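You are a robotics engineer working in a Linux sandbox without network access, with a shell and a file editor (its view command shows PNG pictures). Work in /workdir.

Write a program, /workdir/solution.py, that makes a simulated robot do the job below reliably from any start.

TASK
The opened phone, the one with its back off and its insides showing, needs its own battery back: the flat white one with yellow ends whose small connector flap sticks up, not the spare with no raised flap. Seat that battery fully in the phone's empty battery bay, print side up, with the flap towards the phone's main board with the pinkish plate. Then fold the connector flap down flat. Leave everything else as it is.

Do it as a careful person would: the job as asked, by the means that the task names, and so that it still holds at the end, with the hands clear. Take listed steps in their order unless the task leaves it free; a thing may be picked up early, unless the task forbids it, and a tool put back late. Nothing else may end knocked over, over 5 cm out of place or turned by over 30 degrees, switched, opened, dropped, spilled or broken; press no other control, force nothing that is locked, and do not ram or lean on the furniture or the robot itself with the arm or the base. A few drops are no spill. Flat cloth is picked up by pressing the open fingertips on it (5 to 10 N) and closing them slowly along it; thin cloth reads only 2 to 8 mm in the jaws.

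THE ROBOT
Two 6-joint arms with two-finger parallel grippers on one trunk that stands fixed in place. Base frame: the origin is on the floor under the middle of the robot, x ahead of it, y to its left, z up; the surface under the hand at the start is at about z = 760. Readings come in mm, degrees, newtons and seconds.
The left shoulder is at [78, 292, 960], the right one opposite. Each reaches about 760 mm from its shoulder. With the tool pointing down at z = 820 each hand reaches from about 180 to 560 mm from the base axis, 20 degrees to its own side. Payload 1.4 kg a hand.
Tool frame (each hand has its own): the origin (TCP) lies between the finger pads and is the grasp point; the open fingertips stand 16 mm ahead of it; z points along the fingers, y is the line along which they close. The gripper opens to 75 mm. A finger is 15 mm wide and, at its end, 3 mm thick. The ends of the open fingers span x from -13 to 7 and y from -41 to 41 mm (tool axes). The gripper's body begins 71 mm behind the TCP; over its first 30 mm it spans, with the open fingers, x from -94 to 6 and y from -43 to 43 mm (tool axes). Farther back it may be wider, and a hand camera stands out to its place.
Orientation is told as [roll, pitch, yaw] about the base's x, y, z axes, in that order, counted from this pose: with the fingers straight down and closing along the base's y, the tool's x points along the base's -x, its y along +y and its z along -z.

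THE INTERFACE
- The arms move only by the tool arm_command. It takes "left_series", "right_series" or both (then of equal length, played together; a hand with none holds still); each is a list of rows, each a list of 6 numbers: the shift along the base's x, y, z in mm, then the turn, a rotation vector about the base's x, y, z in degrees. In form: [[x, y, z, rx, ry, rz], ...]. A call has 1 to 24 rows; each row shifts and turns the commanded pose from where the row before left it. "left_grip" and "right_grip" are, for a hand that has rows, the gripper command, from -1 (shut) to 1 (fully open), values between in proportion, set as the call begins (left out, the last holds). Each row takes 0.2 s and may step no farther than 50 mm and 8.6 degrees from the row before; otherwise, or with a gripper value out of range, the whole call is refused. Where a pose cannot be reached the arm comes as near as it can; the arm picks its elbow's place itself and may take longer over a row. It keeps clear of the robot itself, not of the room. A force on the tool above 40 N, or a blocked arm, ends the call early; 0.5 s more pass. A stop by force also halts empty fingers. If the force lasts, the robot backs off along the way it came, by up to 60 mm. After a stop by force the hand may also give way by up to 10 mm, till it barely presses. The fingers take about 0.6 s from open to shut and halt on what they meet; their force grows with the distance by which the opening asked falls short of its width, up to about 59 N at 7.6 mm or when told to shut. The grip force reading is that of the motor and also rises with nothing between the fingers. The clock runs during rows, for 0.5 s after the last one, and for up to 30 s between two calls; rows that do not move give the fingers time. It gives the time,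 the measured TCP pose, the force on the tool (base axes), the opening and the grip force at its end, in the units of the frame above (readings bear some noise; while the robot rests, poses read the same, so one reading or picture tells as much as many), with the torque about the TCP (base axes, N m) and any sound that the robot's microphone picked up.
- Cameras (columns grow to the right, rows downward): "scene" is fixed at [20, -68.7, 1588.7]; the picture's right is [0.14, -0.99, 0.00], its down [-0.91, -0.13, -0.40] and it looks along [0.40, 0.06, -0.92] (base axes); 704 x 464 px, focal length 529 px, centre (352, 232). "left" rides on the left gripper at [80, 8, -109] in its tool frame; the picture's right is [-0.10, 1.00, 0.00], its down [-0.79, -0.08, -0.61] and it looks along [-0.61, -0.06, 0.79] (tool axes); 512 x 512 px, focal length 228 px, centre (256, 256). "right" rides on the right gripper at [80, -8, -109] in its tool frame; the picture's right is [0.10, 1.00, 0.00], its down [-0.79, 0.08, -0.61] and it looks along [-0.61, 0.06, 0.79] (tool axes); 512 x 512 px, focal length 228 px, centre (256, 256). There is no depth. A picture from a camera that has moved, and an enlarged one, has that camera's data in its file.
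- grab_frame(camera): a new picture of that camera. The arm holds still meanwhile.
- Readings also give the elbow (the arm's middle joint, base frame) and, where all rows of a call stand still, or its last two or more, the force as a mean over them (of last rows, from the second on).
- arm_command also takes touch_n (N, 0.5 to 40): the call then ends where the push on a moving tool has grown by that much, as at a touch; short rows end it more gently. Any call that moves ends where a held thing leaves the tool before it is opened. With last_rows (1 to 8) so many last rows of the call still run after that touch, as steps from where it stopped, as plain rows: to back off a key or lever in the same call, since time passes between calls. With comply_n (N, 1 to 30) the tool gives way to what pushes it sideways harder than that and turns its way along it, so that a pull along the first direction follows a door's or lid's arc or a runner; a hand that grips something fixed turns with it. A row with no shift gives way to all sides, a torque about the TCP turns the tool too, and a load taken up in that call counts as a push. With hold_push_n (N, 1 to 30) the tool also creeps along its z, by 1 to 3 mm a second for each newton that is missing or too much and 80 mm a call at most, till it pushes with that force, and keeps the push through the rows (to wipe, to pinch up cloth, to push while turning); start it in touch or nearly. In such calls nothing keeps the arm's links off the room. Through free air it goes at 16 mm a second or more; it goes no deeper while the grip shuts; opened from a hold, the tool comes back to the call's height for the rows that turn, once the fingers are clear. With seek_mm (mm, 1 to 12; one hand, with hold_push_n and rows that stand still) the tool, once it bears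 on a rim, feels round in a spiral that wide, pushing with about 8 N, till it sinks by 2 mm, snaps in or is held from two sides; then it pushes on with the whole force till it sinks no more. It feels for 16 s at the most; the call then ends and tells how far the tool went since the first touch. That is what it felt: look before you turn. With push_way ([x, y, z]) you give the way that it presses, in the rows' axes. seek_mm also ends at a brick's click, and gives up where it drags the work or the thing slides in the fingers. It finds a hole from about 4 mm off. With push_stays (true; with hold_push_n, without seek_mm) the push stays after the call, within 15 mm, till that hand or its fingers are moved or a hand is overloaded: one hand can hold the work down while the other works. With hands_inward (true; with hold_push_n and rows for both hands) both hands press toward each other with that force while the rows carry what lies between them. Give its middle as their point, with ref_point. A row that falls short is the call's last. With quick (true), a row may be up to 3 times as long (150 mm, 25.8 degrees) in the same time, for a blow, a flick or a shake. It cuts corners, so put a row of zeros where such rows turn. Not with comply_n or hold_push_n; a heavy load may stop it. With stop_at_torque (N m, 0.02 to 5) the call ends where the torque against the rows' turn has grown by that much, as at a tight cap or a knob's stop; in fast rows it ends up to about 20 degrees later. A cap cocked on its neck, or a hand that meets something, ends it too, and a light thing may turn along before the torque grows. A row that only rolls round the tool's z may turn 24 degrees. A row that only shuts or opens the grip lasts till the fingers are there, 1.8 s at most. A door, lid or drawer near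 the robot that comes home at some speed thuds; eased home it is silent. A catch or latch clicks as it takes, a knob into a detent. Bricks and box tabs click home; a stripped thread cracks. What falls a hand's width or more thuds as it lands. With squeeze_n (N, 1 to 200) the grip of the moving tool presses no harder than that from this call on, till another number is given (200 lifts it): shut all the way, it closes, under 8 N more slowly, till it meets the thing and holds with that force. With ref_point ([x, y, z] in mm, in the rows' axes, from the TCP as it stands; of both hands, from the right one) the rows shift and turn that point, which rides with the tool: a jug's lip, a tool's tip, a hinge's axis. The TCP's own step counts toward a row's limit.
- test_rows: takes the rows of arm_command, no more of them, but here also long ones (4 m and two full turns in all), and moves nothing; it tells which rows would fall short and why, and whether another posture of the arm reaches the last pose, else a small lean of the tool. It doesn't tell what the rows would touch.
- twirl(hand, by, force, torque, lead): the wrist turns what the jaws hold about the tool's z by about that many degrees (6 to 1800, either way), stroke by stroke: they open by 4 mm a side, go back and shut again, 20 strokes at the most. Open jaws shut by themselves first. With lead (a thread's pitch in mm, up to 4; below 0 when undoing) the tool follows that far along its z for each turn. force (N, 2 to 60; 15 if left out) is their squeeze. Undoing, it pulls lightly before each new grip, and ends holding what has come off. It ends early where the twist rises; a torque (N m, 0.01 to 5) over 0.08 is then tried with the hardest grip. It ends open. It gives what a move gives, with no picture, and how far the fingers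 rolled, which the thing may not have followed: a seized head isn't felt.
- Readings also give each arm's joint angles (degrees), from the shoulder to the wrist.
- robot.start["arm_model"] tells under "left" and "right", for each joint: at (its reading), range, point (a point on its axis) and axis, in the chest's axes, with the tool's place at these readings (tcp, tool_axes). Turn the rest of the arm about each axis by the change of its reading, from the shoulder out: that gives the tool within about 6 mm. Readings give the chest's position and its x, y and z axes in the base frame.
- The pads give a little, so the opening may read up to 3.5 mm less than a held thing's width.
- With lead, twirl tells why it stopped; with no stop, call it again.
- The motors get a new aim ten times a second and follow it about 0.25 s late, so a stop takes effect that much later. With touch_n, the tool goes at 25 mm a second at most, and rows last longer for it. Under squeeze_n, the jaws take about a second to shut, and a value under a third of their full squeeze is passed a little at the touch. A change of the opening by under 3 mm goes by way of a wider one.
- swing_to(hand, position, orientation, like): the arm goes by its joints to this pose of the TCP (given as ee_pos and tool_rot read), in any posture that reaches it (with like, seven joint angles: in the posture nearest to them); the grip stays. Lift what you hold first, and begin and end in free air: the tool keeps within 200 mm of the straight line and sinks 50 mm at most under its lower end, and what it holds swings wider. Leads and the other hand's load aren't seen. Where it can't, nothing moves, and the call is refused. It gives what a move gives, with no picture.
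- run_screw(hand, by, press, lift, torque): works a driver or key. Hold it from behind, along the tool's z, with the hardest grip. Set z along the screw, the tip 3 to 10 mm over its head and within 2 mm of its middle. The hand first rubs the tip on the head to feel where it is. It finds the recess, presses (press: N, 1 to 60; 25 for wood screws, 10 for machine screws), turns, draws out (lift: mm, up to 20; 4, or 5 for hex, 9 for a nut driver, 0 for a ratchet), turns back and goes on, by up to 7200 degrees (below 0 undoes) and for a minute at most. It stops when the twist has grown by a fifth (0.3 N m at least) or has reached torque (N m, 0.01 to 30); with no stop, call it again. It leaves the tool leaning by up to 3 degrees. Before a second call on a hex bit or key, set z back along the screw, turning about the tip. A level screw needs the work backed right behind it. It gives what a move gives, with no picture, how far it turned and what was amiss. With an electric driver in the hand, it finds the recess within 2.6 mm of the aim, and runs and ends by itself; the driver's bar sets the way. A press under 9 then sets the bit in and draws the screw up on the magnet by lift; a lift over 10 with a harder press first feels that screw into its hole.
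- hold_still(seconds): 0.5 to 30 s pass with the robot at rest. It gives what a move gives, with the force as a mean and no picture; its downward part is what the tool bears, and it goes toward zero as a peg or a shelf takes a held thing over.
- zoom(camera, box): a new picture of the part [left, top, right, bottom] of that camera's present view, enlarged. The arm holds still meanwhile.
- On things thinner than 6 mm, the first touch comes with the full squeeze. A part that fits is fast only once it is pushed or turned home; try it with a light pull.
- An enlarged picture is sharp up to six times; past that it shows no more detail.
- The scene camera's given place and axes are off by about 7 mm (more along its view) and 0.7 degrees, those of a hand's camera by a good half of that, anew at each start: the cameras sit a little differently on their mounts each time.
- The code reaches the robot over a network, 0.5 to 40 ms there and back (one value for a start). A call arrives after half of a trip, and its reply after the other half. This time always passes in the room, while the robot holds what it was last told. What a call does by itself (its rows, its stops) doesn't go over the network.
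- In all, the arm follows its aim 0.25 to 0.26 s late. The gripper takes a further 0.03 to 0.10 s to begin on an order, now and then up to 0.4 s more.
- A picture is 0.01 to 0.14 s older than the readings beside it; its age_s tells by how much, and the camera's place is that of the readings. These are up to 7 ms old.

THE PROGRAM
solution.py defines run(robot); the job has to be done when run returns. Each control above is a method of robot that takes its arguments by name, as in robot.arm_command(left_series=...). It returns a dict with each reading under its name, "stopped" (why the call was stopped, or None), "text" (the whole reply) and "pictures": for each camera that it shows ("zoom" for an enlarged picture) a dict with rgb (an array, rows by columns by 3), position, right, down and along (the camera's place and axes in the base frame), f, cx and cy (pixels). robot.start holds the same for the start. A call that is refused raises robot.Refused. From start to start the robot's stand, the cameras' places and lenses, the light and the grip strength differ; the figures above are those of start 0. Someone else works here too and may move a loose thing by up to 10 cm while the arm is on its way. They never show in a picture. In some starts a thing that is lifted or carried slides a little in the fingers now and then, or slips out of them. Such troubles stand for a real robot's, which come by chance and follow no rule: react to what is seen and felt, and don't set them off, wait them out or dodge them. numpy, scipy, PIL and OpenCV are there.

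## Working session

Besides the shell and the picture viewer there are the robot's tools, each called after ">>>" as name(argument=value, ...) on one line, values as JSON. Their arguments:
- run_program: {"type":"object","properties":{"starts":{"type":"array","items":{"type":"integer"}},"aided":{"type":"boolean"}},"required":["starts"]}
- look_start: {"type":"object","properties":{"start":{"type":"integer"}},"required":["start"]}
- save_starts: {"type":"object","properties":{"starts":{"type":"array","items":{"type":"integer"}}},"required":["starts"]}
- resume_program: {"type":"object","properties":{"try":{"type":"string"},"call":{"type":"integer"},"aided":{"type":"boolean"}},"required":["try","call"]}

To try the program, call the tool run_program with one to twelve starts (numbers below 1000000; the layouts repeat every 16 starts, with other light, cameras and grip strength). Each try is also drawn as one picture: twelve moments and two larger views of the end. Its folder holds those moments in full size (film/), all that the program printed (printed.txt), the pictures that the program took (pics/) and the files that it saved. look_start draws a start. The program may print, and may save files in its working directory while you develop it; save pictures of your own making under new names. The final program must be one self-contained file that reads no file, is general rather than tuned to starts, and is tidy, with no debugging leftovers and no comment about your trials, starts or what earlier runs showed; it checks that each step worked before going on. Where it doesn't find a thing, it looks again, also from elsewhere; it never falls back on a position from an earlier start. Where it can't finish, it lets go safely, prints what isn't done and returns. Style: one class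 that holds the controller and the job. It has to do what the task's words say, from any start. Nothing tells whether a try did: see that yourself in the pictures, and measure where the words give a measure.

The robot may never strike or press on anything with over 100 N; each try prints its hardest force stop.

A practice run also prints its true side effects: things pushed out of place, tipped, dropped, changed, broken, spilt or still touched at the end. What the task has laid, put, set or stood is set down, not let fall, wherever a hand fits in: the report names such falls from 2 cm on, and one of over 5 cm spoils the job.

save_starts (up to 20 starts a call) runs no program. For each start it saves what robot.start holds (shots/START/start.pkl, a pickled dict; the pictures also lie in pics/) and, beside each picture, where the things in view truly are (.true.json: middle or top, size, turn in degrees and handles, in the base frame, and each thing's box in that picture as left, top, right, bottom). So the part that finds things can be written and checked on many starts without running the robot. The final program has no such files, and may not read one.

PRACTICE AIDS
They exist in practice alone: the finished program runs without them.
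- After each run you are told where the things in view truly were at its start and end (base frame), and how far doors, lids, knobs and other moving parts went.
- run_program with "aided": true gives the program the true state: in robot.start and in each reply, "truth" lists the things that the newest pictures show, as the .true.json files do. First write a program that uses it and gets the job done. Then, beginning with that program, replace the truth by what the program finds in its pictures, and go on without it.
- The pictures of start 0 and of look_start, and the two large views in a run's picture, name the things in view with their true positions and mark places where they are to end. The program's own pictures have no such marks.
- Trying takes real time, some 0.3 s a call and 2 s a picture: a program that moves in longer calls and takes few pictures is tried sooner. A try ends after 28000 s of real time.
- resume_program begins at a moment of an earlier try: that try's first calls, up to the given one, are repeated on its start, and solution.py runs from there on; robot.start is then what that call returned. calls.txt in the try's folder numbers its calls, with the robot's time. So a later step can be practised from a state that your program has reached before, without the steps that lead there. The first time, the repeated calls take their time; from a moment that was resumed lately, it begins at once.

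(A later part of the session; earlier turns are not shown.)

View /workdir/pics/a.png

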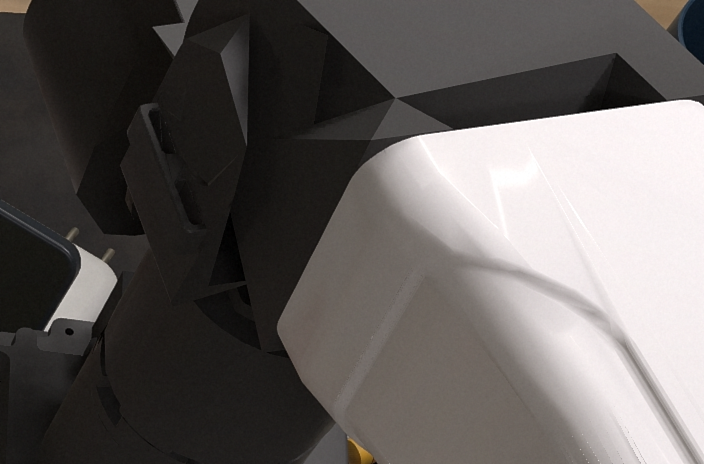

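```bash
cd /workdir && cat dev/head.py | cut -c1-200 && cat dev/vis.py
```

```text
"""Seat the phone's own battery in its bay and fold the connector flap down.

Lengths are in mm, angles in degrees, poses are 4 x 4 matrices.
"""
import base64

import cv2
import numpy as np
from scipy.spatial.transform import Rotation

# The phone's frame lies in the middle of the bay, level with its side rails; x points to the
# main board. A part is (x0, x1, y0, y1, z, colour, its sharp sides: w = x0, e = x1, s = y0, n = y1).
DARK, GREY, LIGHT = (55, 54, 54), (130, 130, 124), (190, 188, 185)
GREEN, ORANGE, COPPER = (55, 74, 42), (225, 140, 45), (185, 112, 45)
PHONE_PARTS = [
    (-73.7, 90.3, -38.0, 38.0, -0.3, DARK, ""),
    (-72.0, 88.5, -35.0, 35.0, -3.0, GREEN, ""),
    (-45.9, 45.9, -34.0, 34.0, -4.5, (115, 115, 108), ""),
    (-45.9, -20.0, -34.0, 34.0, -4.5, (95, 94, 86), ""),
    (-33.1, 33.0, -30.7, -21.7, -4.45, (65, 72, 76), "w"),
    (9.05, 37.55, 19.7, 31.4, -4.45, (140, 135, 85), "wes"),
    (-45.9, 34.0, -21.7, -7.45, -4.45, COPPER, "n"),
    (34.0, 45.9, -26.0, -13.0, -4.45, COPPER, ""),
    (-36.7, 45.9, 7.1, 16.2, -4.3, COPPER, ""),
    (-18.4, 2.75, -3.4, 5.3, -4.45, DARK, "wes"),
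    (4.55, 33.95, -2.7, 6.0, -4.45, DARK, "wes"),
    (-17.1, -1.9, 5.9, 17.0, -4.1, LIGHT, "wen"),
    (21.25, 32.6, 7.0, 16.5, -4.1, LIGHT, "wen"),
    (-47.5, -45.9, -34.0, 34.0, -0.3, GREY, "we"),
    (45.9, 47.5, -34.0, 34.0, -0.3, GREY, "we"),
    (-65.0, 81.0, -36.8, -34.0, 0.0, GREY, "sn"),
    (-65.0, 81.0, 34.0, 36.8, 0.0, GREY, "sn"),
    (-71.5, -55.4, 7.15, 31.8, -0.35, DARK, "sn"),
    (-65.9, -56.9, 12.4, 25.5, 0.1, LIGHT, "wesn"),
    (-72.3, -65.0, -4.7, 4.7, -0.3, LIGHT, "wesn"),
    (-54.1, -50.85, 7.0, 15.9, 0.1, LIGHT, "wsn"),
    (-54.1, -50.85, -21.9, -8.0, 0.1, LIGHT, "wsn"),
    (-50.85, -45.4, 7.0, 15.9, 0.1, ORANGE, "wsn"),
    (-50.85, -45.4, -21.9, -8.0, 0.1, ORANGE, "wsn"),
    (45.4, 50.9, 6.9, 16.5, 0.1, ORANGE, "esn"),
    (45.4, 50.9, -26.7, -13.6, 0.1, ORANGE, "esn"),
    (53.3, 77.5, -27.9, 17.3, -0.7, (190, 150, 140), "s"),
    (74.4, 90.0, -4.4, 6.4, -0.25, DARK, "w"),
    (64.8, 72.85, 28.85, 34.0, -0.8, LIGHT, "wes"),
    (55.5, 84.5, 19.0, 27.5, 0.0, DARK, ""),
]
BAY = np.array([45.9, 34.0])  # half its length and width

# The battery's frame lies in the middle of its printed face; x points to the flap.
YELLOW, LABEL = (205, 160, 45), (200, 200, 195)
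BATTERY_PARTS = [
    (-44.0, 39.8, -31.6, 31.6, 0.0, LABEL, ""),
    (-42.0, 37.55, -29.7, 29.7, 0.0, LABEL, "wesn"),
    (-44.3, -42.0, -31.6, 1.5, 0.0, YELLOW, "n"),
    (39.8, 44.35, -31.6, 31.6, -0.9, YELLOW, "w"),
]
BATTERY = np.array([44.2, 31.6])  # half its length and width
THICKNESS = 4.5
HINGE = (43.7, -3.0, 0.0)
FLAP_PARTS = [
    (0.0, 8.8, -4.5, 4.5, 0.0, (110, 108, 100), ""),
    (0.0, 4.8, -3.5, 3.5, 0.0, DARK, ""),
    (4.8, 8.8, -4.5, 4.5, 0.5, (185, 135, 65), ""),
    (4.8, 8.8, -2.75, 2.75, 0.5, (120, 120, 120), ""),
]
# The lettering on the label: a one-bit PNG in steps of 0.25 mm from PRINT_CORNER.
PRINT_CORNER = (-32.0, -23.0)
PRINT_PNG = """
iVBORw0KGgoAAAANSUhEUgAAAPAAAAC4AQAAAAD1JVw+AAAEuUlEQVRYw+3XPW/bRhgA4Pd0qo5ACZ7ULHJLkFJReKaToSxCWA68
dOiPEBAgs9yhEFojosMiEgrB6pjBiPsT+gMynKrA6lDAf+GEAM3SgdkUhBD73pHWByQrUz+hdxCJe3S89z54OgH8H6K4uC1sYHtx
SwHE+7h1K+v4G/gEOtDgv7XoBU1IIqHRp8lSau9IGnYuZy12wWc0ldBJ8Aogc27QkZgmj31mu5x1JbRPLbbEnIVStgNkm3WJhDiw
abRgxmAi27Zv2QE9R5a2TbsrfCLbjm3Zfs5+xl7GJWTfsW3FoJmMFplTlr6RbWuFIyaXWfiOFSwzj+cMH7wRnmX5yw9nSwwnyKUl
VqndMAPA2ibzbuEQJopjLB4s+j1nqpliMWM5R8sdO0O2kB095tLmasxFHGdM06FsOQSL9YxJm6XIozRnSEN8OBF2Nt/S1vN9wzfL
RK/cmrztLZBLnxsi3s6t7Xy4nd3tzBb572IXt4SxnQNo6usptCHmproN6R+4roledwGZqgtJyYzihgjQpsJNWQJ8usI0ZbM5442b
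aKaa6XX3mg3AwQIWcrAccA4z1t9i3W53gMU5OxYEjlr9AX1Bpm8Fi8Zszkyz+mlqJOyCvkszZoodBjRUrB7aSdhzmiq+ZucsSpE5
UMEPVRqY5yl32HiU8wDZ4kCE6ph6odoBt1hXMz1nl8jcwRFh0xu2OIuy2gP23NIMks9ruzdMkVUXca+JMTXdbeS0O6+t0mEXyDbP
Ml/wOGf6AneSBTdyVqOGnQI1yJhwNmrtIKBjZDrudtmCHW6uchrhjLlpxoHrOI1Ec1szTuiM6gkluMP5PHHcacbkdRQJmEFCpnpy
FbOpyeP1pXW0e/l28Z8Nc3ULJdktv5VDfYgM86+usdoXyJli2o2GCWPC5T9w+Bbc0U+tBnk1EXSimfR+ObigfXHv2Zj0rsB+5PUf
wlW9WrpHdBNGsWKSZ81aOPJ+fQLV/UrxGPp3zOIdzcQo7pnkx2YzPM756QP4cs5wOX5bRP4uPL6PbHxWmQ3hq48Ms5LV7h19oZiE
D0HxfrmEtecMvdqeahvCY+ip2uXCAzAVZ5lXmwfIR/VnI8DMzUfl4kN4edcolYe63/dHkyIZiAYP3d5jwl/C9HMSSYPKjn44UW0U
1MgV8z8cZf0Zrs8N3T51hd3q/ScCh72X3fCVclE7OIfq4ixS2Fs50h414RzP4rU5e94yN49ggBz7aqX4YfwNrLLARj+Gr+/1eqWT
fhPX3Qp7uNagAvv1fq9Y6dfhab6o8qiEBz0s+bRuIJfq8CTLc87QNKEc7tcNg+GL8fOT1dp70LSkL7C2AZUiMQur/CE0HdlABsV1
o1BbSc2CWl+3jR046JNewWsucwka3xf06d+gkymtFtxNJ339G0u2vxPkPfM23c7ebmXv4l8dVSKoPHUjPIA3wtL6XxwiaTxzR7Gb
dOQ6OyQu+GP/yiMyjjdxCHvCL2EjssXW+BNkW/hWFYT01nnvLKSJdDT7G5lNW65VJUOxgavD6LXv21h7I/uT6Peqg6ltbrszCUtV
yyv5mzMPSMh87r9Gbkm+/nAes7dp41VMROdVup4aj+kkdc8kCDea7dbgXxF/AuuA/h4W89CrAAAAAElFTkSuQmCC
"""

# The hand's frame lies between the ends of its fingers; z runs up them, x away from the camera.
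TCP_IN_HAND = (0.5, 0.0, 16.0)
CAMERA_AT = (-79.5, -8.0, 125.0)
CAMERA_AXES = [(-0.0975, 0.9952, 0.0), (0.7864, 0.0770, 0.6128), (0.6099, 0.0597, -0.7902)]
# A finger, with y counted from its pad: lines (from, to, outward) of its outline, and its hull.
FINGER_OUTLINE = [
    ((-4.5, 3.65, 1.8), (-4.5, 7.25, 21.6), (0, 0.98, -0.18)),
    ((-3.5, 0.0, 0.0), (4.0, 0.0, 0.0), (0, -1, 0)),
    ((7.6, 0.0, 2.1), (16.9, 0.0, 12.5), (0, -1, 0)),
    ((-5.5, 1.2, 0.0), (-5.5, 2.3, 0.0), (-0.79, 0, -0.61)),
]
FINGER_HULL = [(-7, -1, -1), (-7, 4.5, -1), (6, -1, -1), (-7, 33, 73), (70, -1, 73), (-7, -1, 73)]

BENCH_Z = 760.0
WORK_AREA = (400.0, 0.0)
REST = {"left": (280.0, 290.0, 990.0), "right": (260.0, -220.0, 990.0)}
SQUEEZE = 25.0
MAX_LAG = np.array([10, 10, 12, 3, 3, 3])


class BatteryJob:
    """The right hand does the work, steered by its own camera."""

    def __init__(self, robot):
        self.robot = robot
        self.now = robot.start
        self.models = {"phone": self.build_model(PHONE_PARTS, -3.0),
                       "battery": self.build_model(BATTERY_PARTS, 0.0),
                       "flap": self.build_model(FLAP_PARTS, 0.5)}
        self.add_print(self.models["battery"])
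        self.mount = self.pose(CAMERA_AT)
        self.mount[:3, :3] = Rotation.from_matrix(np.transpose(CAMERA_AXES)).as_matrix()
        self.skew = np.zeros(3)  # turns the hand's orientation as read into the true one
        self.aim = self.tcp()
        self.places = {}
        self.undone = ["the battery is not seated", "the flap is not folded down"]

    # ---- geometry ----

    @staticmethod
    def pose(at=(0, 0, 0), rpy=(0, 0, 0)):
        T = np.eye(4)
        T[:3, :3] = Rotation.from_euler("xyz", rpy, degrees=True).as_matrix()
        T[:3, 3] = at
        return T

    @staticmethod
    def apply(T, points):
        return np.asarray(points, float) @ T[:3, :3].T + T[:3, 3]

    @staticmethod
    def angles(T):
        return Rotation.from_matrix(T[:3, :3]).as_euler("xyz", degrees=True)

    @staticmethod
    def change(A, B):
        """The shift and the rotation vector that lead from pose A to pose B."""
        turn = Rotation.from_matrix(B[:3, :3] @ A[:3, :3].T)
        return np.r_[B[:3, 3] - A[:3, 3], turn.as_rotvec(degrees=True)]

    @staticmethod
    def moved(T, shift, turn=(0, 0, 0)):
        out = T.copy()
        out[:3, 3] += shift
        out[:3, :3] = Rotation.from_rotvec(turn, degrees=True).as_matrix() @ T[:3, :3]
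        return out

    # ---- pictures and models ----

    @staticmethod
    def tones(rgb):
        """Brightness and two colour differences, on a scale where light and cast are offsets."""
        mix = np.float32([[0.2, 0.2, 0.2], [0.8, -0.8, 0], [0.4, 0.4, -0.8]])
        return np.log(np.float32(rgb) + 25) @ mix.T

    def pixels(self, view, T, points):
        """Array indices (column, row) of points of a thing with pose T in the camera's frame."""
        p = self.apply(T, points)
        return p[..., :2] / np.maximum(p[..., 2:], 1) * view["f"] + [view["cx"] - 0.5, view["cy"] - 0.5]

    def sample(self, view, T, points, step):
        """The tones at a grid of points that lie step apart, and which of them are in view."""
        grid = np.float32(self.pixels(view, T, points))
        blur = 0.4 * step * view["f"] / max(T[2, 3], 50)
        image = cv2.GaussianBlur(view["tones"], (0, 0), blur) if blur > 0.5 else view["tones"]
        return (cv2.remap(image, grid, None, cv2.INTER_LINEAR, borderMode=cv2.BORDER_REPLICATE),
                cv2.remap(view["free"], grid, None, cv2.INTER_NEAREST) > 0)

    @staticmethod
    def grid(corner, shape, step, z=0.0):
        rows, cols = np.indices(shape[:2])
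        return np.dstack([corner[0] + (cols + 0.5) * step, corner[1] + (rows + 0.5) * step,
                          np.full(rows.shape, z)])

    def build_model(self, parts, z):
        """A painted top view of a thing, and short pieces of its edges with their contrast."""
        box = np.array([p[:4] for p in parts])
        corner = np.array([box[:, 0].min(), box[:, 2].min()])
        size = np.array([box[:, 1].max(), box[:, 3].max()]) - corner
        colours = self.tones([p[5] for p in parts])

        def top_part(points):
            x, y = points[..., 0, None], points[..., 1, None]
            inside = (box[:, 0] < x) & (x < box[:, 1]) & (box[:, 2] < y) & (y < box[:, 3])
            return (inside * np.arange(len(parts))).max(-1)

        edges = []
        for i, (x0, x1, y0, y1, height, _, sides) in enumerate(parts):
            lines = {"w": (x0, y1, x0, y0), "e": (x1, y0, x1, y1),
                     "s": (x0, y0, x1, y0), "n": (x1, y1, x0, y1)}
            for side in sides:
                a, b = np.c_[np.reshape(lines[side], (2, 2)), [height] * 2]
                for middle, half in self.pieces(a, b):
                    out = np.cross(half, [0, 0, 1]) / np.linalg.norm(half)
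                    contrast = colours[top_part(middle + 0.5 * out)] - colours[i]
                    edges.append((middle, half, out, contrast))
        paint = colours[top_part(self.grid(corner, np.int32(size[::-1] / 0.25), 0.25))]
        outline = np.c_[corner + size * [(0, 0), (0, 1), (1, 1), (1, 0)], np.zeros(4)]
        return {"edges": np.array(edges), "paint": paint, "corner": corner, "z": z, "outline": outline}

    @staticmethod
    def add_print(model):
        png = np.frombuffer(base64.b64decode(PRINT_PNG), np.uint8)
        ink = (cv2.imdecode(png, cv2.IMREAD_GRAYSCALE) > 0)[..., None] * np.float32([-0.35, 0, 0])
        col, row = np.int32(np.round((PRINT_CORNER - model["corner"]) / 0.25))
        model["paint"][row:row + ink.shape[0], col:col + ink.shape[1]] += ink
        model["print"] = {"paint": ink, "corner": np.array(PRINT_CORNER), "z": 0.0, "fine": True}

    @staticmethod
    def pieces(a, b):
        """Middles and half-lengths of pieces of about 6 mm along a line."""
        count = max(1, round(np.linalg.norm(b - a) / 6))
        return [(a + (b - a) * (k + 0.5) / count, 0.38 * (b - a) / count) for k in range(count)]

    @staticmethod
    def coarse(paint, step):
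        """A top view, given in steps of 0.25 mm, in larger steps."""
        k = round(step / 0.25)
        rows, cols = paint.shape[0] // k, paint.shape[1] // k
        soft = cv2.GaussianBlur(paint, (0, 0), 0.35 * k)[:rows * k, :cols * k]
        return cv2.resize(soft, (cols, rows), interpolation=cv2.INTER_AREA)

    # ---- fitting a model to a picture ----

    @staticmethod
    def peak_offset(before, at, after):
        return np.clip(0.5 * (after - before) / np.maximum(2 * at - before - after, 1e-9), -0.5, 0.5)

    def cues(self, T, points, found, along, weights):
        """Rows of: a model point, the plane of sight in which it was found, and a weight."""
        planes = np.cross(self.apply(T, found), along @ T[:3, :3].T)
        return np.c_[points, planes / np.linalg.norm(planes, axis=1, keepdims=True), weights]

    def edge_cues(self, view, T, edges, reach):
        """Look for each edge piece within reach of where pose T puts it."""
        middle, half, out, contrast = np.moveaxis(edges, 1, 0)
        step = max(0.1, reach / 12)
        offsets = np.arange(-17, 18) * step
        points = (middle[:, None, None] + half[:, None, None] * np.linspace(-1, 1, 9)[:, None, None]
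                  + out[:, None, None] * offsets[:, None])
        tones, free = self.sample(view, T, points.reshape(-1, len(offsets), 3), step)
        profile = tones.reshape(points.shape).mean(1)
        near = np.abs(offsets) <= reach + 1e-6
        shown = free.reshape(points.shape[:3])[:, :, near].all((1, 2))
        slope = (np.roll(profile, -1, 1) - np.roll(profile, 1, 1)
                 + np.roll(profile, -2, 1) - np.roll(profile, 2, 1))
        size = np.linalg.norm(contrast, axis=1, keepdims=True)
        strength = np.where(size > 0.01, np.einsum("ijk,ik->ij", slope, contrast / (size + 1e-9)),
                            np.abs(slope[..., 0]))
        before, after = np.roll(strength, 1, 1), np.roll(strength, -1, 1)
        peaks = np.maximum(strength, 0) * (near & (strength >= before) & (strength >= after))
        best = (np.arange(len(edges)), (peaks * np.exp(-0.7 * (offsets / reach) ** 2)).argmax(1))
        shift = offsets[best[1]] + step * self.peak_offset(before[best], strength[best], after[best])
        weights = np.clip(peaks[best] / 0.08 - 0.25, 0, 1)
        return self.cues(T, middle, middle + out * shift[:, None], half, weights)[shown]

    def patch_cues(self, view, T, model, step, side, reach):
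        """Look for square patches of a top view within reach of where pose T puts them."""
        paint = self.coarse(model["paint"], step)
        n, r = round(side / step), round(reach / step) + 1
        points = self.grid(model["corner"] - r * step, np.add(paint.shape[:2], 2 * r), step, model["z"])
        tones, free = self.sample(view, T, points, step)
        if model.get("fine"):
            paint, tones = (a[..., 0] - cv2.GaussianBlur(a[..., 0], (0, 0), 5) for a in (paint, tones))
        rows = [np.zeros((0, 7))]
        starts = [np.linspace(0, m - n, int(np.ceil(2 * m / n)) - 1).astype(int) for m in paint.shape[:2]]
        for i in starts[0]:
            for j in starts[1]:
                patch = paint[i:i + n, j:j + n]
                if patch.std((0, 1)).max() < 0.03 or free[i + r:i + r + n, j + r:j + r + n].mean() < 0.9:
                    continue
                match = cv2.matchTemplate(tones[i:i + n + 2 * r, j:j + n + 2 * r], patch, cv2.TM_CCOEFF_NORMED)
                v, u = np.add(np.unravel_index(match[1:-1, 1:-1].argmax(), (2 * r - 1,) * 2), 1)
                shift = step * np.array([u - r + self.peak_offset(*match[v, u - 1:u + 2]),
                                         v - r + self.peak_offset(*match[v - 1:v + 2, u]), 0])
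                middle = np.tile(points[i + r:i + r + n, j + r:j + r + n].mean((0, 1)), (2, 1))
                detail = np.array([np.square(np.diff(patch, axis=a)).sum() for a in (0, 1)])
                weights = np.clip(4 * detail / detail.sum(), 0, 1) * np.clip(4 * match[v, u] - 1.6, 0, 1)
                rows.append(self.cues(T, middle, middle + shift, np.eye(3)[:2], weights))
        return np.vstack(rows)

    def solve(self, T, cues, tolerance, prior, spread):
        """The pose that suits most cues, and the share of them that it suits.

        spread tells how far the pose is expected to lie from prior: (mm, degrees).
        """
        points, planes, weights = cues[:, :3], cues[:, 3:6], cues[:, 6]
        pull = np.repeat(np.square(tolerance / np.array(spread, float)), 3)
        for slack in (4, 3, 2, 1.5, 1, 1, 1):
            seen = self.apply(T, points)
            miss = (seen * planes).sum(1)
            w = weights / (1 + (miss / (slack * tolerance)) ** 2) ** 2
            J = np.c_[planes, np.radians(np.cross(seen - T[:3, 3], planes))]
            d = np.linalg.solve(J.T * w @ J + np.diag(pull), pull * self.change(T, prior) - J.T @ (w * miss))
            T = self.moved(T, d[:3], d[3:])
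        return T, np.sum((weights > 0.2) & (np.abs(miss) < 1.5 * tolerance)) / max(len(cues), 20)

    def fit(self, view, model, guess, reach):
        """A thing's pose in the camera's frame, from a guess up to reach off, and its quality."""
        T, spread = guess, (3 * reach, 12)
        for r in (24, 12, 6):
            if r <= reach:
                for _ in range(2):
                    T, _ = self.solve(T, self.patch_cues(view, T, model, 1.0, 28 + r // 2, r), 1.5, guess, spread)
        fine = max(0.12, 0.4 * T[2, 3] / view["f"])
        if "print" in model:
            for step, r in ((0.5, 5), (0.5, 2), (0.25, 1)):
                cues = self.patch_cues(view, T, model["print"], step, 32 * step, r)
                T, quality = self.solve(T, cues, max(fine, step / 2), guess, spread)
            for r in (1.0, 0.5):
                T, _ = self.solve(T, np.vstack([cues, self.edge_cues(view, T, model["edges"], r)]), fine, guess, spread)
            return T, quality
        for r in (3, 2, 1.2, 0.7):
            T, quality = self.solve(T, self.edge_cues(view, T, model["edges"], r), max(fine, r / 6), guess, spread)
        return T, quality

    def search(self, view, model, centre, radius, yaws=range(0, 360, 6), step=2.0, count=3):
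        """The best matches (score, pose) of a thing lying level within radius of centre."""
        paint = self.coarse(model["paint"], step)
        middle = np.r_[model["corner"] + np.array(paint.shape[1::-1]) * step / 2, model["z"]]
        r = round(radius / step)
        points = self.grid(model["corner"] - r * step, np.add(paint.shape[:2], 2 * r), step, model["z"])
        found = []
        for yaw in yaws:
            frame = self.pose(centre, (0, 0, yaw))
            tones, free = self.sample(view, np.linalg.inv(view["camera"]) @ frame, points, step)
            match = cv2.matchTemplate(tones, paint, cv2.TM_CCOEFF_NORMED)
            shown = cv2.boxFilter(np.float32(free), -1, paint.shape[1::-1], anchor=(0, 0))
            match[shown[:match.shape[0], :match.shape[1]] < 0.7] = 0
            for _ in range(count):
                _, score, _, (u, v) = cv2.minMaxLoc(match)
                found.append((score, frame @ self.pose(((u - r) * step, (v - r) * step, 0))))
                cv2.circle(match, (u, v), round(25 / step), 0, -1)
        best = []
        for score, T in sorted(found, key=lambda f: -f[0]):
            gaps = [self.change(T, other) for _, other in best]
            if len(best) < count and all(np.linalg.norm(g[:3]) > 20 or abs(g[5]) > 40 for g in gaps):
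                best.append((score, T))
        return best

    def hide(self, view, T, corners):
        """Mark what a convex body with pose T in the camera's frame covers."""
        hull = cv2.convexHull(np.int32(self.pixels(view, T, corners)))
        cv2.fillConvexPoly(view["free"], hull, 0)
```

```bash
cd /workdir && cat dev/ctl.py
```

```text
    # ---- looking ----

    def view(self, picture, on_hand):
        view = dict(picture, tones=self.tones(picture["rgb"]),
                    free=np.ones(picture["rgb"].shape[:2], np.uint8))
        if on_hand:
            view["camera"] = self.hand() @ self.mount
            for side in (-1, 1):
                self.hide(view, np.linalg.inv(self.mount), self.on_finger(FINGER_HULL, side))
            body = [(x, y, z) for x, z in ((-7, 70), (0, 300)) for y in (-70, 70)]
            self.hide(view, np.linalg.inv(self.mount), body)
        else:
            axes = np.transpose([picture[k] for k in ("right", "down", "along")])
            view["camera"] = self.pose(picture["position"])
            view["camera"][:3, :3] = Rotation.from_matrix(axes).as_matrix()
        return view

    def on_finger(self, points, side):
        return np.add(points, (0, self.now["right_finger_gap"] / 2, 0)) * (1, side, 1)

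    def whole_view(self, camera):
        return self.view(self.robot.grab_frame(camera=camera)["pictures"][camera], camera == "right")

    def close_view(self, camera, points, margin):
        """An enlarged picture that takes in the points, with a margin in pixels."""
        lens = self.view(self.robot.start["pictures"][camera], camera == "right")
        size = np.array(lens["rgb"].shape[1::-1])
        at = np.clip(self.pixels(lens, np.linalg.inv(lens["camera"]), points), 0, size)
        share = np.clip(((np.ptp(at, axis=0) + 2 * margin) / size).max(), 1 / 6, 1)
        low = np.clip((at.min(0) + at.max(0) - share * size) / 2, 0, size - share * size)
        reply = self.robot.zoom(camera=camera, box=np.int32([*low, *(low + share * size)]).tolist())
        return self.view(reply["pictures"]["zoom"], camera == "right")

    def outline(self, name, T=None):
        return self.apply(self.places[name] if T is None else T, self.models[name]["outline"])

    def measure(self, view, name, guess, reach):
        """A thing's pose in the base frame, or None if the picture doesn't show it near the guess."""
        T, quality = self.fit(view, self.models[name], np.linalg.inv(view["camera"]) @ guess, reach)
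        T = view["camera"] @ T
        self.log("  fit", name, reach, round(quality, 2), T)  #DBG
        return T if quality > 0.55 and T[2, 2] > 0.7 else None

    def flap_angle(self, view, battery):
        """How far the flap of the battery at this pose stands up; None if it shows no flap."""
        model, angles, scores = self.models["flap"], np.arange(-10, 72, 2), []
        points = self.grid(model["corner"] - (0, 0.25), np.add(model["paint"].shape[:2], (2, 0)), 0.25, model["z"])
        for angle in angles:
            T = np.linalg.inv(view["camera"]) @ battery @ self.pose(HINGE, (0, -angle, 0))
            tones, free = self.sample(view, T, points, 0.25)
            scores.append(free.all() * cv2.matchTemplate(tones, model["paint"], cv2.TM_CCOEFF_NORMED).max())
        self.log("  flap", angles[np.argmax(scores)], round(max(scores), 2))  #DBG
        return angles[np.argmax(scores)] if max(scores) > 0.45 else None

    def calibrate_camera(self):
        """Find where the hand's camera really sits from how it sees the open fingers."""
        edges = np.array([(middle, half, np.multiply(out, (1, side, 1)), (1, 0.5, 0.1))
                          for side in (-1, 1) for a, b, out in FINGER_OUTLINE
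                          for middle, half in self.pieces(*self.on_finger([a, b], side))])
        view = self.close_view("right", self.apply(self.hand(), edges[:, 0]), 22)
        view["free"][:] = 1
        T = np.linalg.inv(self.mount)
        shifts = np.mgrid[-12:12.1:0.6, -12:12.1:0.6, -12:12.1:1.5].reshape(3, -1).T
        points = edges[:, 0] + (shifts @ T[:3, :3])[:, None]
        outer, inner = (self.sample(view, T, points + d * edges[:, 2], 0.6)[0] for d in (0.7, -0.7))
        score = np.clip((outer - inner) @ edges[0, 3], -0.1, 0.15).sum(1)
        T = guess = self.moved(T, shifts[score.argmax()])
        for reach in (1.2, 0.7):
            T, quality = self.solve(T, self.edge_cues(view, T, edges, reach), 0.2, guess, (5, 0.25))
        self.log("mount", quality, np.linalg.inv(T)[:3, 3] - CAMERA_AT, self.change(guess, T))  #DBG
        if quality >= 0.55:
            self.mount = np.linalg.inv(T)
        return quality >= 0.55

    def spot(self, view, camera, name, centre, radius):
        """Search a whole picture for a thing, and check each match in an enlarged one."""
        for score, guess in self.search(view, self.models[name], centre, radius):
            self.log(" match", camera, name, round(score, 2), guess)  #DBG
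            if score < 0.3:
                break
            close = self.close_view(camera, self.outline(name, guess), 15)
            T = self.measure(close, name, guess, 12)
            if T is not None and (name == "phone" or self.flap_angle(close, T) is not None):
                self.places[name] = T
                return True
        return False

    def find(self, name):
        """Look for a thing: from where the hand is, with the scene camera, then from over the bench."""
        height = self.places[name][2, 3] if name in self.places else BENCH_Z + 15
        if name in self.places:
            self.rise(height + 70)
            if self.spot(self.whole_view("right"), "right", name, self.places[name][:3, 3], 150):
                return
            self.rest()
        if self.spot(self.whole_view("scene"), "scene", name, (*WORK_AREA, height), 280):
            return
        for x, y in ((300, -40), (340, 80), (300, -140)):
            self.travel(self.pose((x, y, REST["right"][2] - 20), (0, 0, 30)))
            if self.spot(self.whole_view("right"), "right", name, (*WORK_AREA, height), 280):
                return
        raise RuntimeError(f"the {name} was not found")

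    def look(self, *names, reach=6):
        """Measure things near their last places in one hand picture; tells which are not there.

        The battery comes first, since it may cover part of the phone.
        """
        self.seen = view = self.close_view("right", np.vstack([self.outline(n) for n in names]), 10 + reach)
        missing = []
        for name in names:
            found = (self.measure(view, name, self.places[name], r) for r in (3, 6, 12, 24) if r >= reach)
            T = next((T for T in found if T is not None), None)
            if T is None:
                missing.append(name)
                continue
            self.places[name] = T
            if name == "battery":
                box = [(x, y, z) for x in (-45, 45) for y in (-32.3, 32.3) for z in (0, -THICKNESS)]
                self.seen = dict(view, free=view["free"].copy())
                self.hide(view, np.linalg.inv(view["camera"]) @ T, box)
        return missing

    def level_by_phone(self):
        """The phone lies flat, so the tilt that it seems to have is the hand's own."""
        before = self.hand()
        self.skew = self.skew + np.degrees(np.cross(self.places["phone"][:3, 2], (0, 0, 1)))
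        self.places["phone"] = self.hand() @ np.linalg.inv(before) @ self.places["phone"]
        self.log("skew", self.skew, self.places["phone"])  #DBG

    # ---- the arm ----

    def tcp(self, side="right"):
        return self.pose(self.now[side + "_ee_pos"], self.now[side + "_tool_rot"])

    def hand(self):
        return self.moved(self.tcp() @ self.pose(np.negative(TCP_IN_HAND)), 0, self.skew)

    def tcp_for(self, hand):
        return self.moved(hand, 0, -self.skew) @ self.pose(TCP_IN_HAND)

    def joint_room(self, hand):
        """By how many degrees the joints stay inside their useful range at this pose."""
        arm = self.robot.start["arm_model"]["right"]
        chest = self.pose(self.now["chest position"])
        chest[:3, :3] = np.transpose(self.now["chest axes"])
        goal = np.linalg.inv(chest) @ self.tcp_for(hand) @ self.pose(rpy=(0, 180, 0))
        tool = self.pose(arm["tcp"])
        tool[:3, :3] = np.transpose(arm["tool_axes"])
        low, high = np.transpose(arm["range"])
        low[3] += 22  # a stretched elbow steers poorly
        joints = np.array(arm["at"])
        for _ in range(40):
            T, points, axes = np.eye(4), [], []
            for point, axis, angle in zip(arm["point"], np.array(arm["axis"]), joints - arm["at"]):
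                points.append(self.apply(T, point))
                axes.append(T[:3, :3] @ axis)
                T = T @ self.moved(self.pose(point), 0, axis * angle) @ self.pose(np.negative(point))
            T = T @ tool
            error = self.change(T, goal)
            if np.abs(error).max() < 0.2:
                return np.minimum(joints - low, high - joints)[high > low].min()
            J = np.c_[np.radians(np.cross(axes, T[:3, 3] - points)), axes].T
            step = np.linalg.solve(J.T @ J + 0.01 * np.eye(len(joints)), J.T @ error)
            joints = np.clip(joints + step * min(1, 20 / np.abs(step).max()), low, high)
        return -np.abs(error).max()

    def command(self, rows, gap=None, **options):
        """Play rows on the right arm; tells whether they ran to their end."""
        if gap is not None:
            options["right_grip"] = float(np.clip(gap / 37.5 - 1, -1, 1))
        for first in range(0, len(rows), 24):
            part = np.array(rows[first:first + 24], float)
            self.now = self.robot.arm_command(right_series=part.tolist(), **options)
            for row in part:
                self.aim = self.moved(self.aim, row[:3], row[3:])
            self.trace()  #DBG
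            if self.now["stopped"] or np.linalg.norm(self.lag()[:3]) > 35:
                self.aim = self.tcp()
                return False
        return True

    def lag(self):
        return self.change(self.tcp(), self.aim)

    def grip(self, gap, squeeze=SQUEEZE):
        self.command(np.zeros((6, 6)), gap, squeeze_n=squeeze)

    @staticmethod
    def eased(move, pace):
        """Rows for a move that starts and ends gently; pace is its mean speed in mm a row."""
        count = int(max(np.linalg.norm(move[:3]) / pace, np.linalg.norm(move[3:]) / 5)) + 1
        return np.outer(np.diff(0.5 - 0.5 * np.cos(np.linspace(0, np.pi, count + 1))), move)

    def travel(self, hand, pace=20):
        return self.command(self.eased(self.change(self.aim, self.tcp_for(hand)), pace))

    def rise(self, height):
        hand = self.hand()
        if hand[2, 3] < height - 5:
            goal = self.moved(hand, (0, 0, height - hand[2, 3]))
            self.travel(self.within_reach(goal), 12)

    def within_reach(self, hand):
        """The pose, with the wrist leaned towards the shoulder if the arm needs that."""
        way = hand[:3, 3] - self.robot.start["arm_model"]["right"]["point"][0]
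        axis = np.array([way[1], -way[0], 0]) / np.hypot(*way[:2])
        leaned = (self.moved(hand, 0, axis * lean) for lean in range(0, 30, 4))
        return next((T for T in leaned if self.joint_room(T) > 4), hand)

    def rest(self):
        self.rise(BENCH_Z + 100)
        x, y, z = REST["right"]
        if self.hand()[2, 3] < z - 20:
            self.travel(self.pose((x, max(self.hand()[1, 3], y), z - 10), (0, 0, self.angles(self.hand())[2] / 2)), 25)
        self.travel(self.pose((x, y, z)), 25)

    def settle(self, hand, tolerance, tries=10):
        """Work the soft, sticking arm onto a pose; tolerance is (across, up and down, degrees)."""
        limits = np.repeat(tolerance, (2, 1, 3))
        for _ in range(tries):
            error = self.change(self.tcp(), self.tcp_for(hand))
            if (np.abs(error) < limits).all():
                return True
            step = np.clip(self.lag() + 0.7 * error, -np.abs(error) - MAX_LAG, np.abs(error) + MAX_LAG) - self.lag()
            self.command(self.eased(step, 6))
        return False

    def press(self, hand, depth):
        """Bring the fingertips down on a spot, then aim depth deeper than they have got."""
        for _ in range(25):
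            before = self.hand()
            step = 0.5 * self.change(before, hand) * (before[2, 3] - hand[2, 3] > 1.5)
            step[2] = -2.5
            if not self.command([step]) or self.lag()[2] < -depth:
                break
        return self.hand()[2, 3] - hand[2, 3]

    # ---- the job ----

    def grasp(self, lean, height=0.0):
        """The hand's pose in the battery's frame, its lowest corner this high over the underside."""
        return self.pose((0, 0, height - THICKNESS + 5 * abs(np.sin(np.radians(lean)))), (0, lean, 0))

    def choose_lean(self, *frames):
        """The most upright lean of the fingers with which the arm works freely at all these frames."""
        leans = (0, -5, -10, -15, -20, -25, -30, -35, 10, 20)
        rooms = []
        for lean in leans:
            rooms.append(min(self.joint_room(T @ self.grasp(lean, h)) for T in frames for h in (0, 35)))
            if rooms[-1] > 8:
                break
        self.log("lean", leans[np.argmax(rooms)], rooms)  #DBG
        return leans[np.argmax(rooms)]

    def visit(self, name, lean, height):
        """Hover over a thing and measure it, following it if it has been moved."""
        for _ in range(4):
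            self.rise(self.places[name][2, 3] + height - 15)
            self.travel(self.within_reach(self.places[name] @ self.grasp(lean, height)))
            if not self.look(name, reach=24):
                return
            self.find(name)
        raise RuntimeError(f"the {name} could not be measured")

    def prepare(self):
        move = self.change(self.tcp("left"), self.pose(REST["left"]))
        self.now = self.robot.arm_command(left_series=self.eased(move, 25).tolist())
        self.rest()
        self.find("phone")
        self.find("battery")
        over = self.places["phone"] @ self.grasp(0, 170)
        self.travel(self.within_reach(self.moved(over, (REST["right"][0] - over[0, 3], 0, 0))))
        for height in (70, 50, 90, 110):
            self.visit("phone", 0, height)
            if self.calibrate_camera() and not self.look("phone"):
                self.level_by_phone()
                return
        raise RuntimeError("the fingers could not be made out in the hand's camera")

    def pick(self):
        """Take the battery by its long sides; gives its pose in the hand, or None."""
        self.grip(75)
        lean = self.choose_lean(self.places["battery"], self.places["phone"])
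        self.visit("battery", lean, 60)
        lean = self.choose_lean(self.places["battery"], self.places["phone"])
        for height in (25, 10):
            before = self.places["battery"]
            self.settle(before @ self.grasp(lean, height), (height / 8, height / 5, 1.0))
            if self.look("battery") or np.abs(self.change(before, self.places["battery"])).max() > height / 2:
                return None
        self.settle(self.places["battery"] @ self.grasp(lean, 0.2), (1.5, 0.7, 1.0))
        if self.look("battery", reach=3):
            return None
        self.log("before grip", np.linalg.inv(self.places["battery"]) @ self.hand())  #DBG
        self.grip(0)
        self.look("battery", reach=3)
        held = np.linalg.inv(self.hand()) @ self.places["battery"]
        self.log("gripped", np.linalg.inv(held))  #DBG
        self.travel(self.moved(self.hand(), (0, 0, 18)), 4)
        self.places["battery"] = self.hand() @ held
        if self.look("battery", reach=3):
            return None
        held = np.linalg.inv(self.hand()) @ self.places["battery"]
        self.log("lifted", np.linalg.inv(held))  #DBG
        return held

    def in_bay(self):
        """The battery's pose in the bay, its least play to the walls and its corners' heights."""
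        T = np.linalg.inv(self.places["phone"]) @ self.places["battery"]
        corners = self.apply(T, [(x * BATTERY[0], y * BATTERY[1], 0) for x in (-1, 1) for y in (-1, 1)])
        self.log("in bay", T, (BAY - np.abs(corners[:, :2])).min(0), corners[:, 2])  #DBG
        return T, (BAY - np.abs(corners[:, :2])).min(), corners[:, 2]

    def lay_in(self, held):
        """Carry the battery low over the bench, line it up with the bay and let go in its mouth."""
        def over_bay(height):
            return self.places["phone"] @ self.pose((0, 0, THICKNESS + height)) @ np.linalg.inv(held)

        self.travel(over_bay(max(20, self.hand()[2, 3] - self.places["phone"][2, 3])), 12)
        height = 8
        for _ in range(14):
            self.places["battery"] = self.hand() @ held
            if self.look("battery", "phone", reach=3):
                return False
            held = np.linalg.inv(self.hand()) @ self.places["battery"]
            self.log("held", np.linalg.inv(held))  #DBG
            T, play, tops = self.in_bay()
            if play > 0.8 and tops.mean() < THICKNESS + 2.5:
                self.grip(72)
                self.look("battery", "phone", reach=3)  #DBG
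                self.in_bay()  #DBG
                self.travel(self.moved(self.hand(), (0, 0, 25)), 6)
                return True
            if tops.mean() < THICKNESS + 12 and play > -2:
                height = 1
            self.settle(over_bay(height), (0.6, 1.3, 0.5) if height < 2 else (1.2, 2, 0.8))
        return False

    def seated(self):
        if self.look("battery", "phone", reach=3):
            return False
        _, play, tops = self.in_bay()
        return play > -0.6 and tops.max() < 1.8

    def push_at(self, spot, lean):
        target = self.places["battery"] @ self.pose(spot) @ self.grasp(lean, THICKNESS)
        self.settle(self.moved(target, (0, 0, 14)), (1.5, 3, 1.5))
        self.look("battery", "phone", reach=3)
        target = self.places["battery"] @ self.pose(spot) @ self.grasp(lean, THICKNESS)
        self.settle(self.moved(target, (0, 0, 10)), (1, 2.5, 1.5))
        self.log("pressed", self.press(target, 14))  #DBG
        self.look("battery", "phone", reach=3)  #DBG
        self.log("at", np.linalg.inv(self.places["battery"]) @ self.hand())  #DBG
        self.travel(self.moved(self.hand(), (0, 0, 22)), 6)

    def work(self):
        self.prepare()
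        held = self.pick()
        self.lay_in(held)
        self.seated()
        self.grip(0)
        lean = self.choose_lean(self.places["battery"] @ self.pose(HINGE))
        self.push_at((0, 0, 0), lean)
        self.seated()
        self.push_at(np.add(HINGE, (6, 0, 0)), lean)
        self.grip(75)
        self.travel(self.places["battery"] @ self.grasp(lean, 30))
        self.seated()
        self.flap_angle(self.seen, self.places["battery"])
        self.rest()

    def log(self, *a):  #DBG
        with np.printoptions(precision=2, suppress=True, linewidth=200):  #DBG
            print(*[np.r_[x[:3, 3], self.angles(x)] if getattr(x, "shape", 0) == (4, 4) else x for x in a])  #DBG
  #DBG
    def trace(self):  #DBG
        n = self.now  #DBG
        extra = [l for l in n["text"].split("\n") if not l.startswith(("clock", "left", "right_", "right j", "chest"))]  #DBG
        self.log("    .", n["clock"], self.hand().round(3), "lag", self.lag()[:3].round(1), n["right_ft_force"], n["right_finger_gap"], n["right_finger_force"], n["stopped"] or "", *extra)  #DBG


def run(robot):
    BatteryJob(robot).work()
    for t in robot.grab_frame(camera="right").get("truth", []):  #DBG
        if "batter" in t["name"] or t["name"] == "opened phone": print(t)  #DBG
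    print(" " * 1500)  #DBG
```

```bash
cd /workdir && ls runs runs/007_start0 runs/007_start0/pics | head -80; cat dev/t1.py; cat dev/u.py; cat dev/e5.py
```

```text
runs:
002_start1
003_start0
004_start0
005_start2
006_start2
007_start0
008_start0

runs/007_start0:
calls.txt
film
film.png
pics
printed.txt
solution.py

runs/007_start0/pics:
000_left.json
000_left.png
000_right.json
000_right.png
000_scene.json
000_scene.png
004_scene.json
004_scene.png
005_zoom.json
005_zoom.png
006_scene.json
006_scene.png
007_zoom.json
007_zoom.png
011_zoom.json
011_zoom.png
012_zoom.json
012_zoom.png
013_zoom.json
013_zoom.png
017_zoom.json
017_zoom.png
021_zoom.json
021_zoom.png
025_zoom.json
025_zoom.png
036_zoom.json
036_zoom.png
039_zoom.json
039_zoom.png
041_zoom.json
041_zoom.png
044_zoom.json
044_zoom.png
049_zoom.json
049_zoom.png
054_zoom.json
054_zoom.png
056_zoom.json
056_zoom.png
058_zoom.json
058_zoom.png
064_zoom.json
064_zoom.png
079_zoom.json
079_zoom.png
081_zoom.json
081_zoom.png
086_zoom.json
086_zoom.png
098_zoom.json
098_zoom.png
103_zoom.json
103_zoom.png
108_right.json
108_right.png
import sys,pickle,json,time; sys.path.insert(0,'.')
from solution import *
np.set_printoptions(precision=1,suppress=True,linewidth=200)
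class Rb:
    def __init__(s,st): s.start=st
    def zoom(s,camera,box): return {'pictures':{'zoom':s.start['pictures'][camera]}}
for s in range(16):
    st=pickle.load(open(f'shots/{s}/start.pkl','rb')); J=BatteryJob(Rb(st))
    ph=np.array([t for t in json.load(open(f'shots/{s}/pics/000_scene.true.json'))['things'] if t['name']=='opened phone'][0]['centre'])
    v=J.view(st['pictures']['scene'],False); t=time.time(); o=[]
    for n,d in(('phone',(-1.6,-8,0)),('battery',(147,-22,0))):
        c=J.search(v,J.models[n],(400,0,775),280); o+=[n,[round(x[0],2) for x in c],(c[0][1][:3,3]-ph-d)[:2],round(J.angles(c[0][1])[2])]
    print(s,*o,round(time.time()-t,1),end=' ')
    J.calibrate_camera()
import json,numpy as np,cv2
from PIL import Image
from scipy.spatial.transform import Rotation as Rot
def load(f):
    f=f.replace('.png','')
    p=json.load(open(f+'.json')); p['rgb']=np.array(Image.open(f+'.png').convert('RGB')); return p
def proj(p,X):
    d=np.asarray(X,float)-np.asarray(p['position'])
    z=d@np.asarray(p['along'])
    return np.stack([p['cx']+p['f']*(d@np.asarray(p['right']))/z,p['cy']+p['f']*(d@np.asarray(p['down']))/z],-1)
def ortho(p,c,yaw,w,h,s,grid=True):
    a=np.radians(yaw); ex=np.array([np.cos(a),np.sin(a),0]); ey=np.array([-np.sin(a),np.cos(a),0])
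    u=(np.arange(int(w*s))+.5)/s-w/2; v=h/2-(np.arange(int(h*s))+.5)/s
    X=np.array(c)+u[None,:,None]*ex+v[:,None,None]*ey
    m=(proj(p,X)-.5).astype(np.float32)
    im=cv2.remap(p['rgb'],m[...,0],m[...,1],cv2.INTER_CUBIC)
    if grid: ticks(im,w,h,s)
    return im
def ticks(im,w,h,s,x0=0,y0=0,st=10):
    for x in range(-200,201,st):
        for y in range(-200,201,st):
            cv2.drawMarker(im,(int((x-x0+w/2)*s),int((h/2-y+y0)*s)),(0,255,255),cv2.MARKER_CROSS,5)
        cv2.putText(im,str(x),(int((x-x0+w/2)*s)-8,10),0,.35,(0,255,255))
        cv2.putText(im,str(x),(0,int((h/2-x+y0)*s)+3),0,.35,(0,255,255))
def save(f,im): Image.fromarray(im).save(f)

def run(robot):
    import pickle
    st=pickle.load(open('/workdir/shots/0/start.pkl','rb'))
    robot.start.setdefault('arm_model',st['arm_model']); robot.start['pictures']=st['pictures']
    J=BatteryJob(robot); J.skew=np.array([-4.16,-1.67,0]); J.mount[:3,3]+=[-3.78,-.15,2.65]
    J.trace=lambda:0
    P=J.pose((294.4,-11.9,768.7),(0,0,80.1)); J.places=dict(phone=P,battery=P); V=[]
    for at,rpy in [((0,0,25),(0,0,0)),((50,0,30),(0,0,0)),((100,0,45),(0,0,0)),((30,0,30),(0,25,0)),((20,0,30),(0,-20,0)),((20,0,35),(0,0,60)),((20,0,35),(0,0,90)),((20,0,35),(0,0,-90)),((0,0,120),(0,0,0))]:
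        J.travel(P@J.pose(at,rpy)); J.look('battery','phone',reach=12); J.in_bay(); J.flap_angle(J.seen,J.places['battery'])
        v=J.close_view('right',J.apply(J.places['battery'],[HINGE]),40); J.flap_angle(v,J.places['battery']); V.append((v,J.places['battery'],J.places['phone']))
        for t in robot.grab_frame(camera='right')['truth']:
            if 'white phone batt' in t['name']: print(t)
    J.rest()
    v=J.close_view('scene',J.outline('phone'),10)
    for n in('phone','battery'): 
        T,q=J.fit(v,J.models[n],np.linalg.inv(v['camera'])@J.pose((288.7,-24.7,789),(0,0,78.9)),3); J.places[n]=v['camera']@T
    J.in_bay()
    J.close_view('scene',[(650,-440,765)],60)
    pickle.dump(V,open('v.pkl','wb')); print(' '*1500)
```

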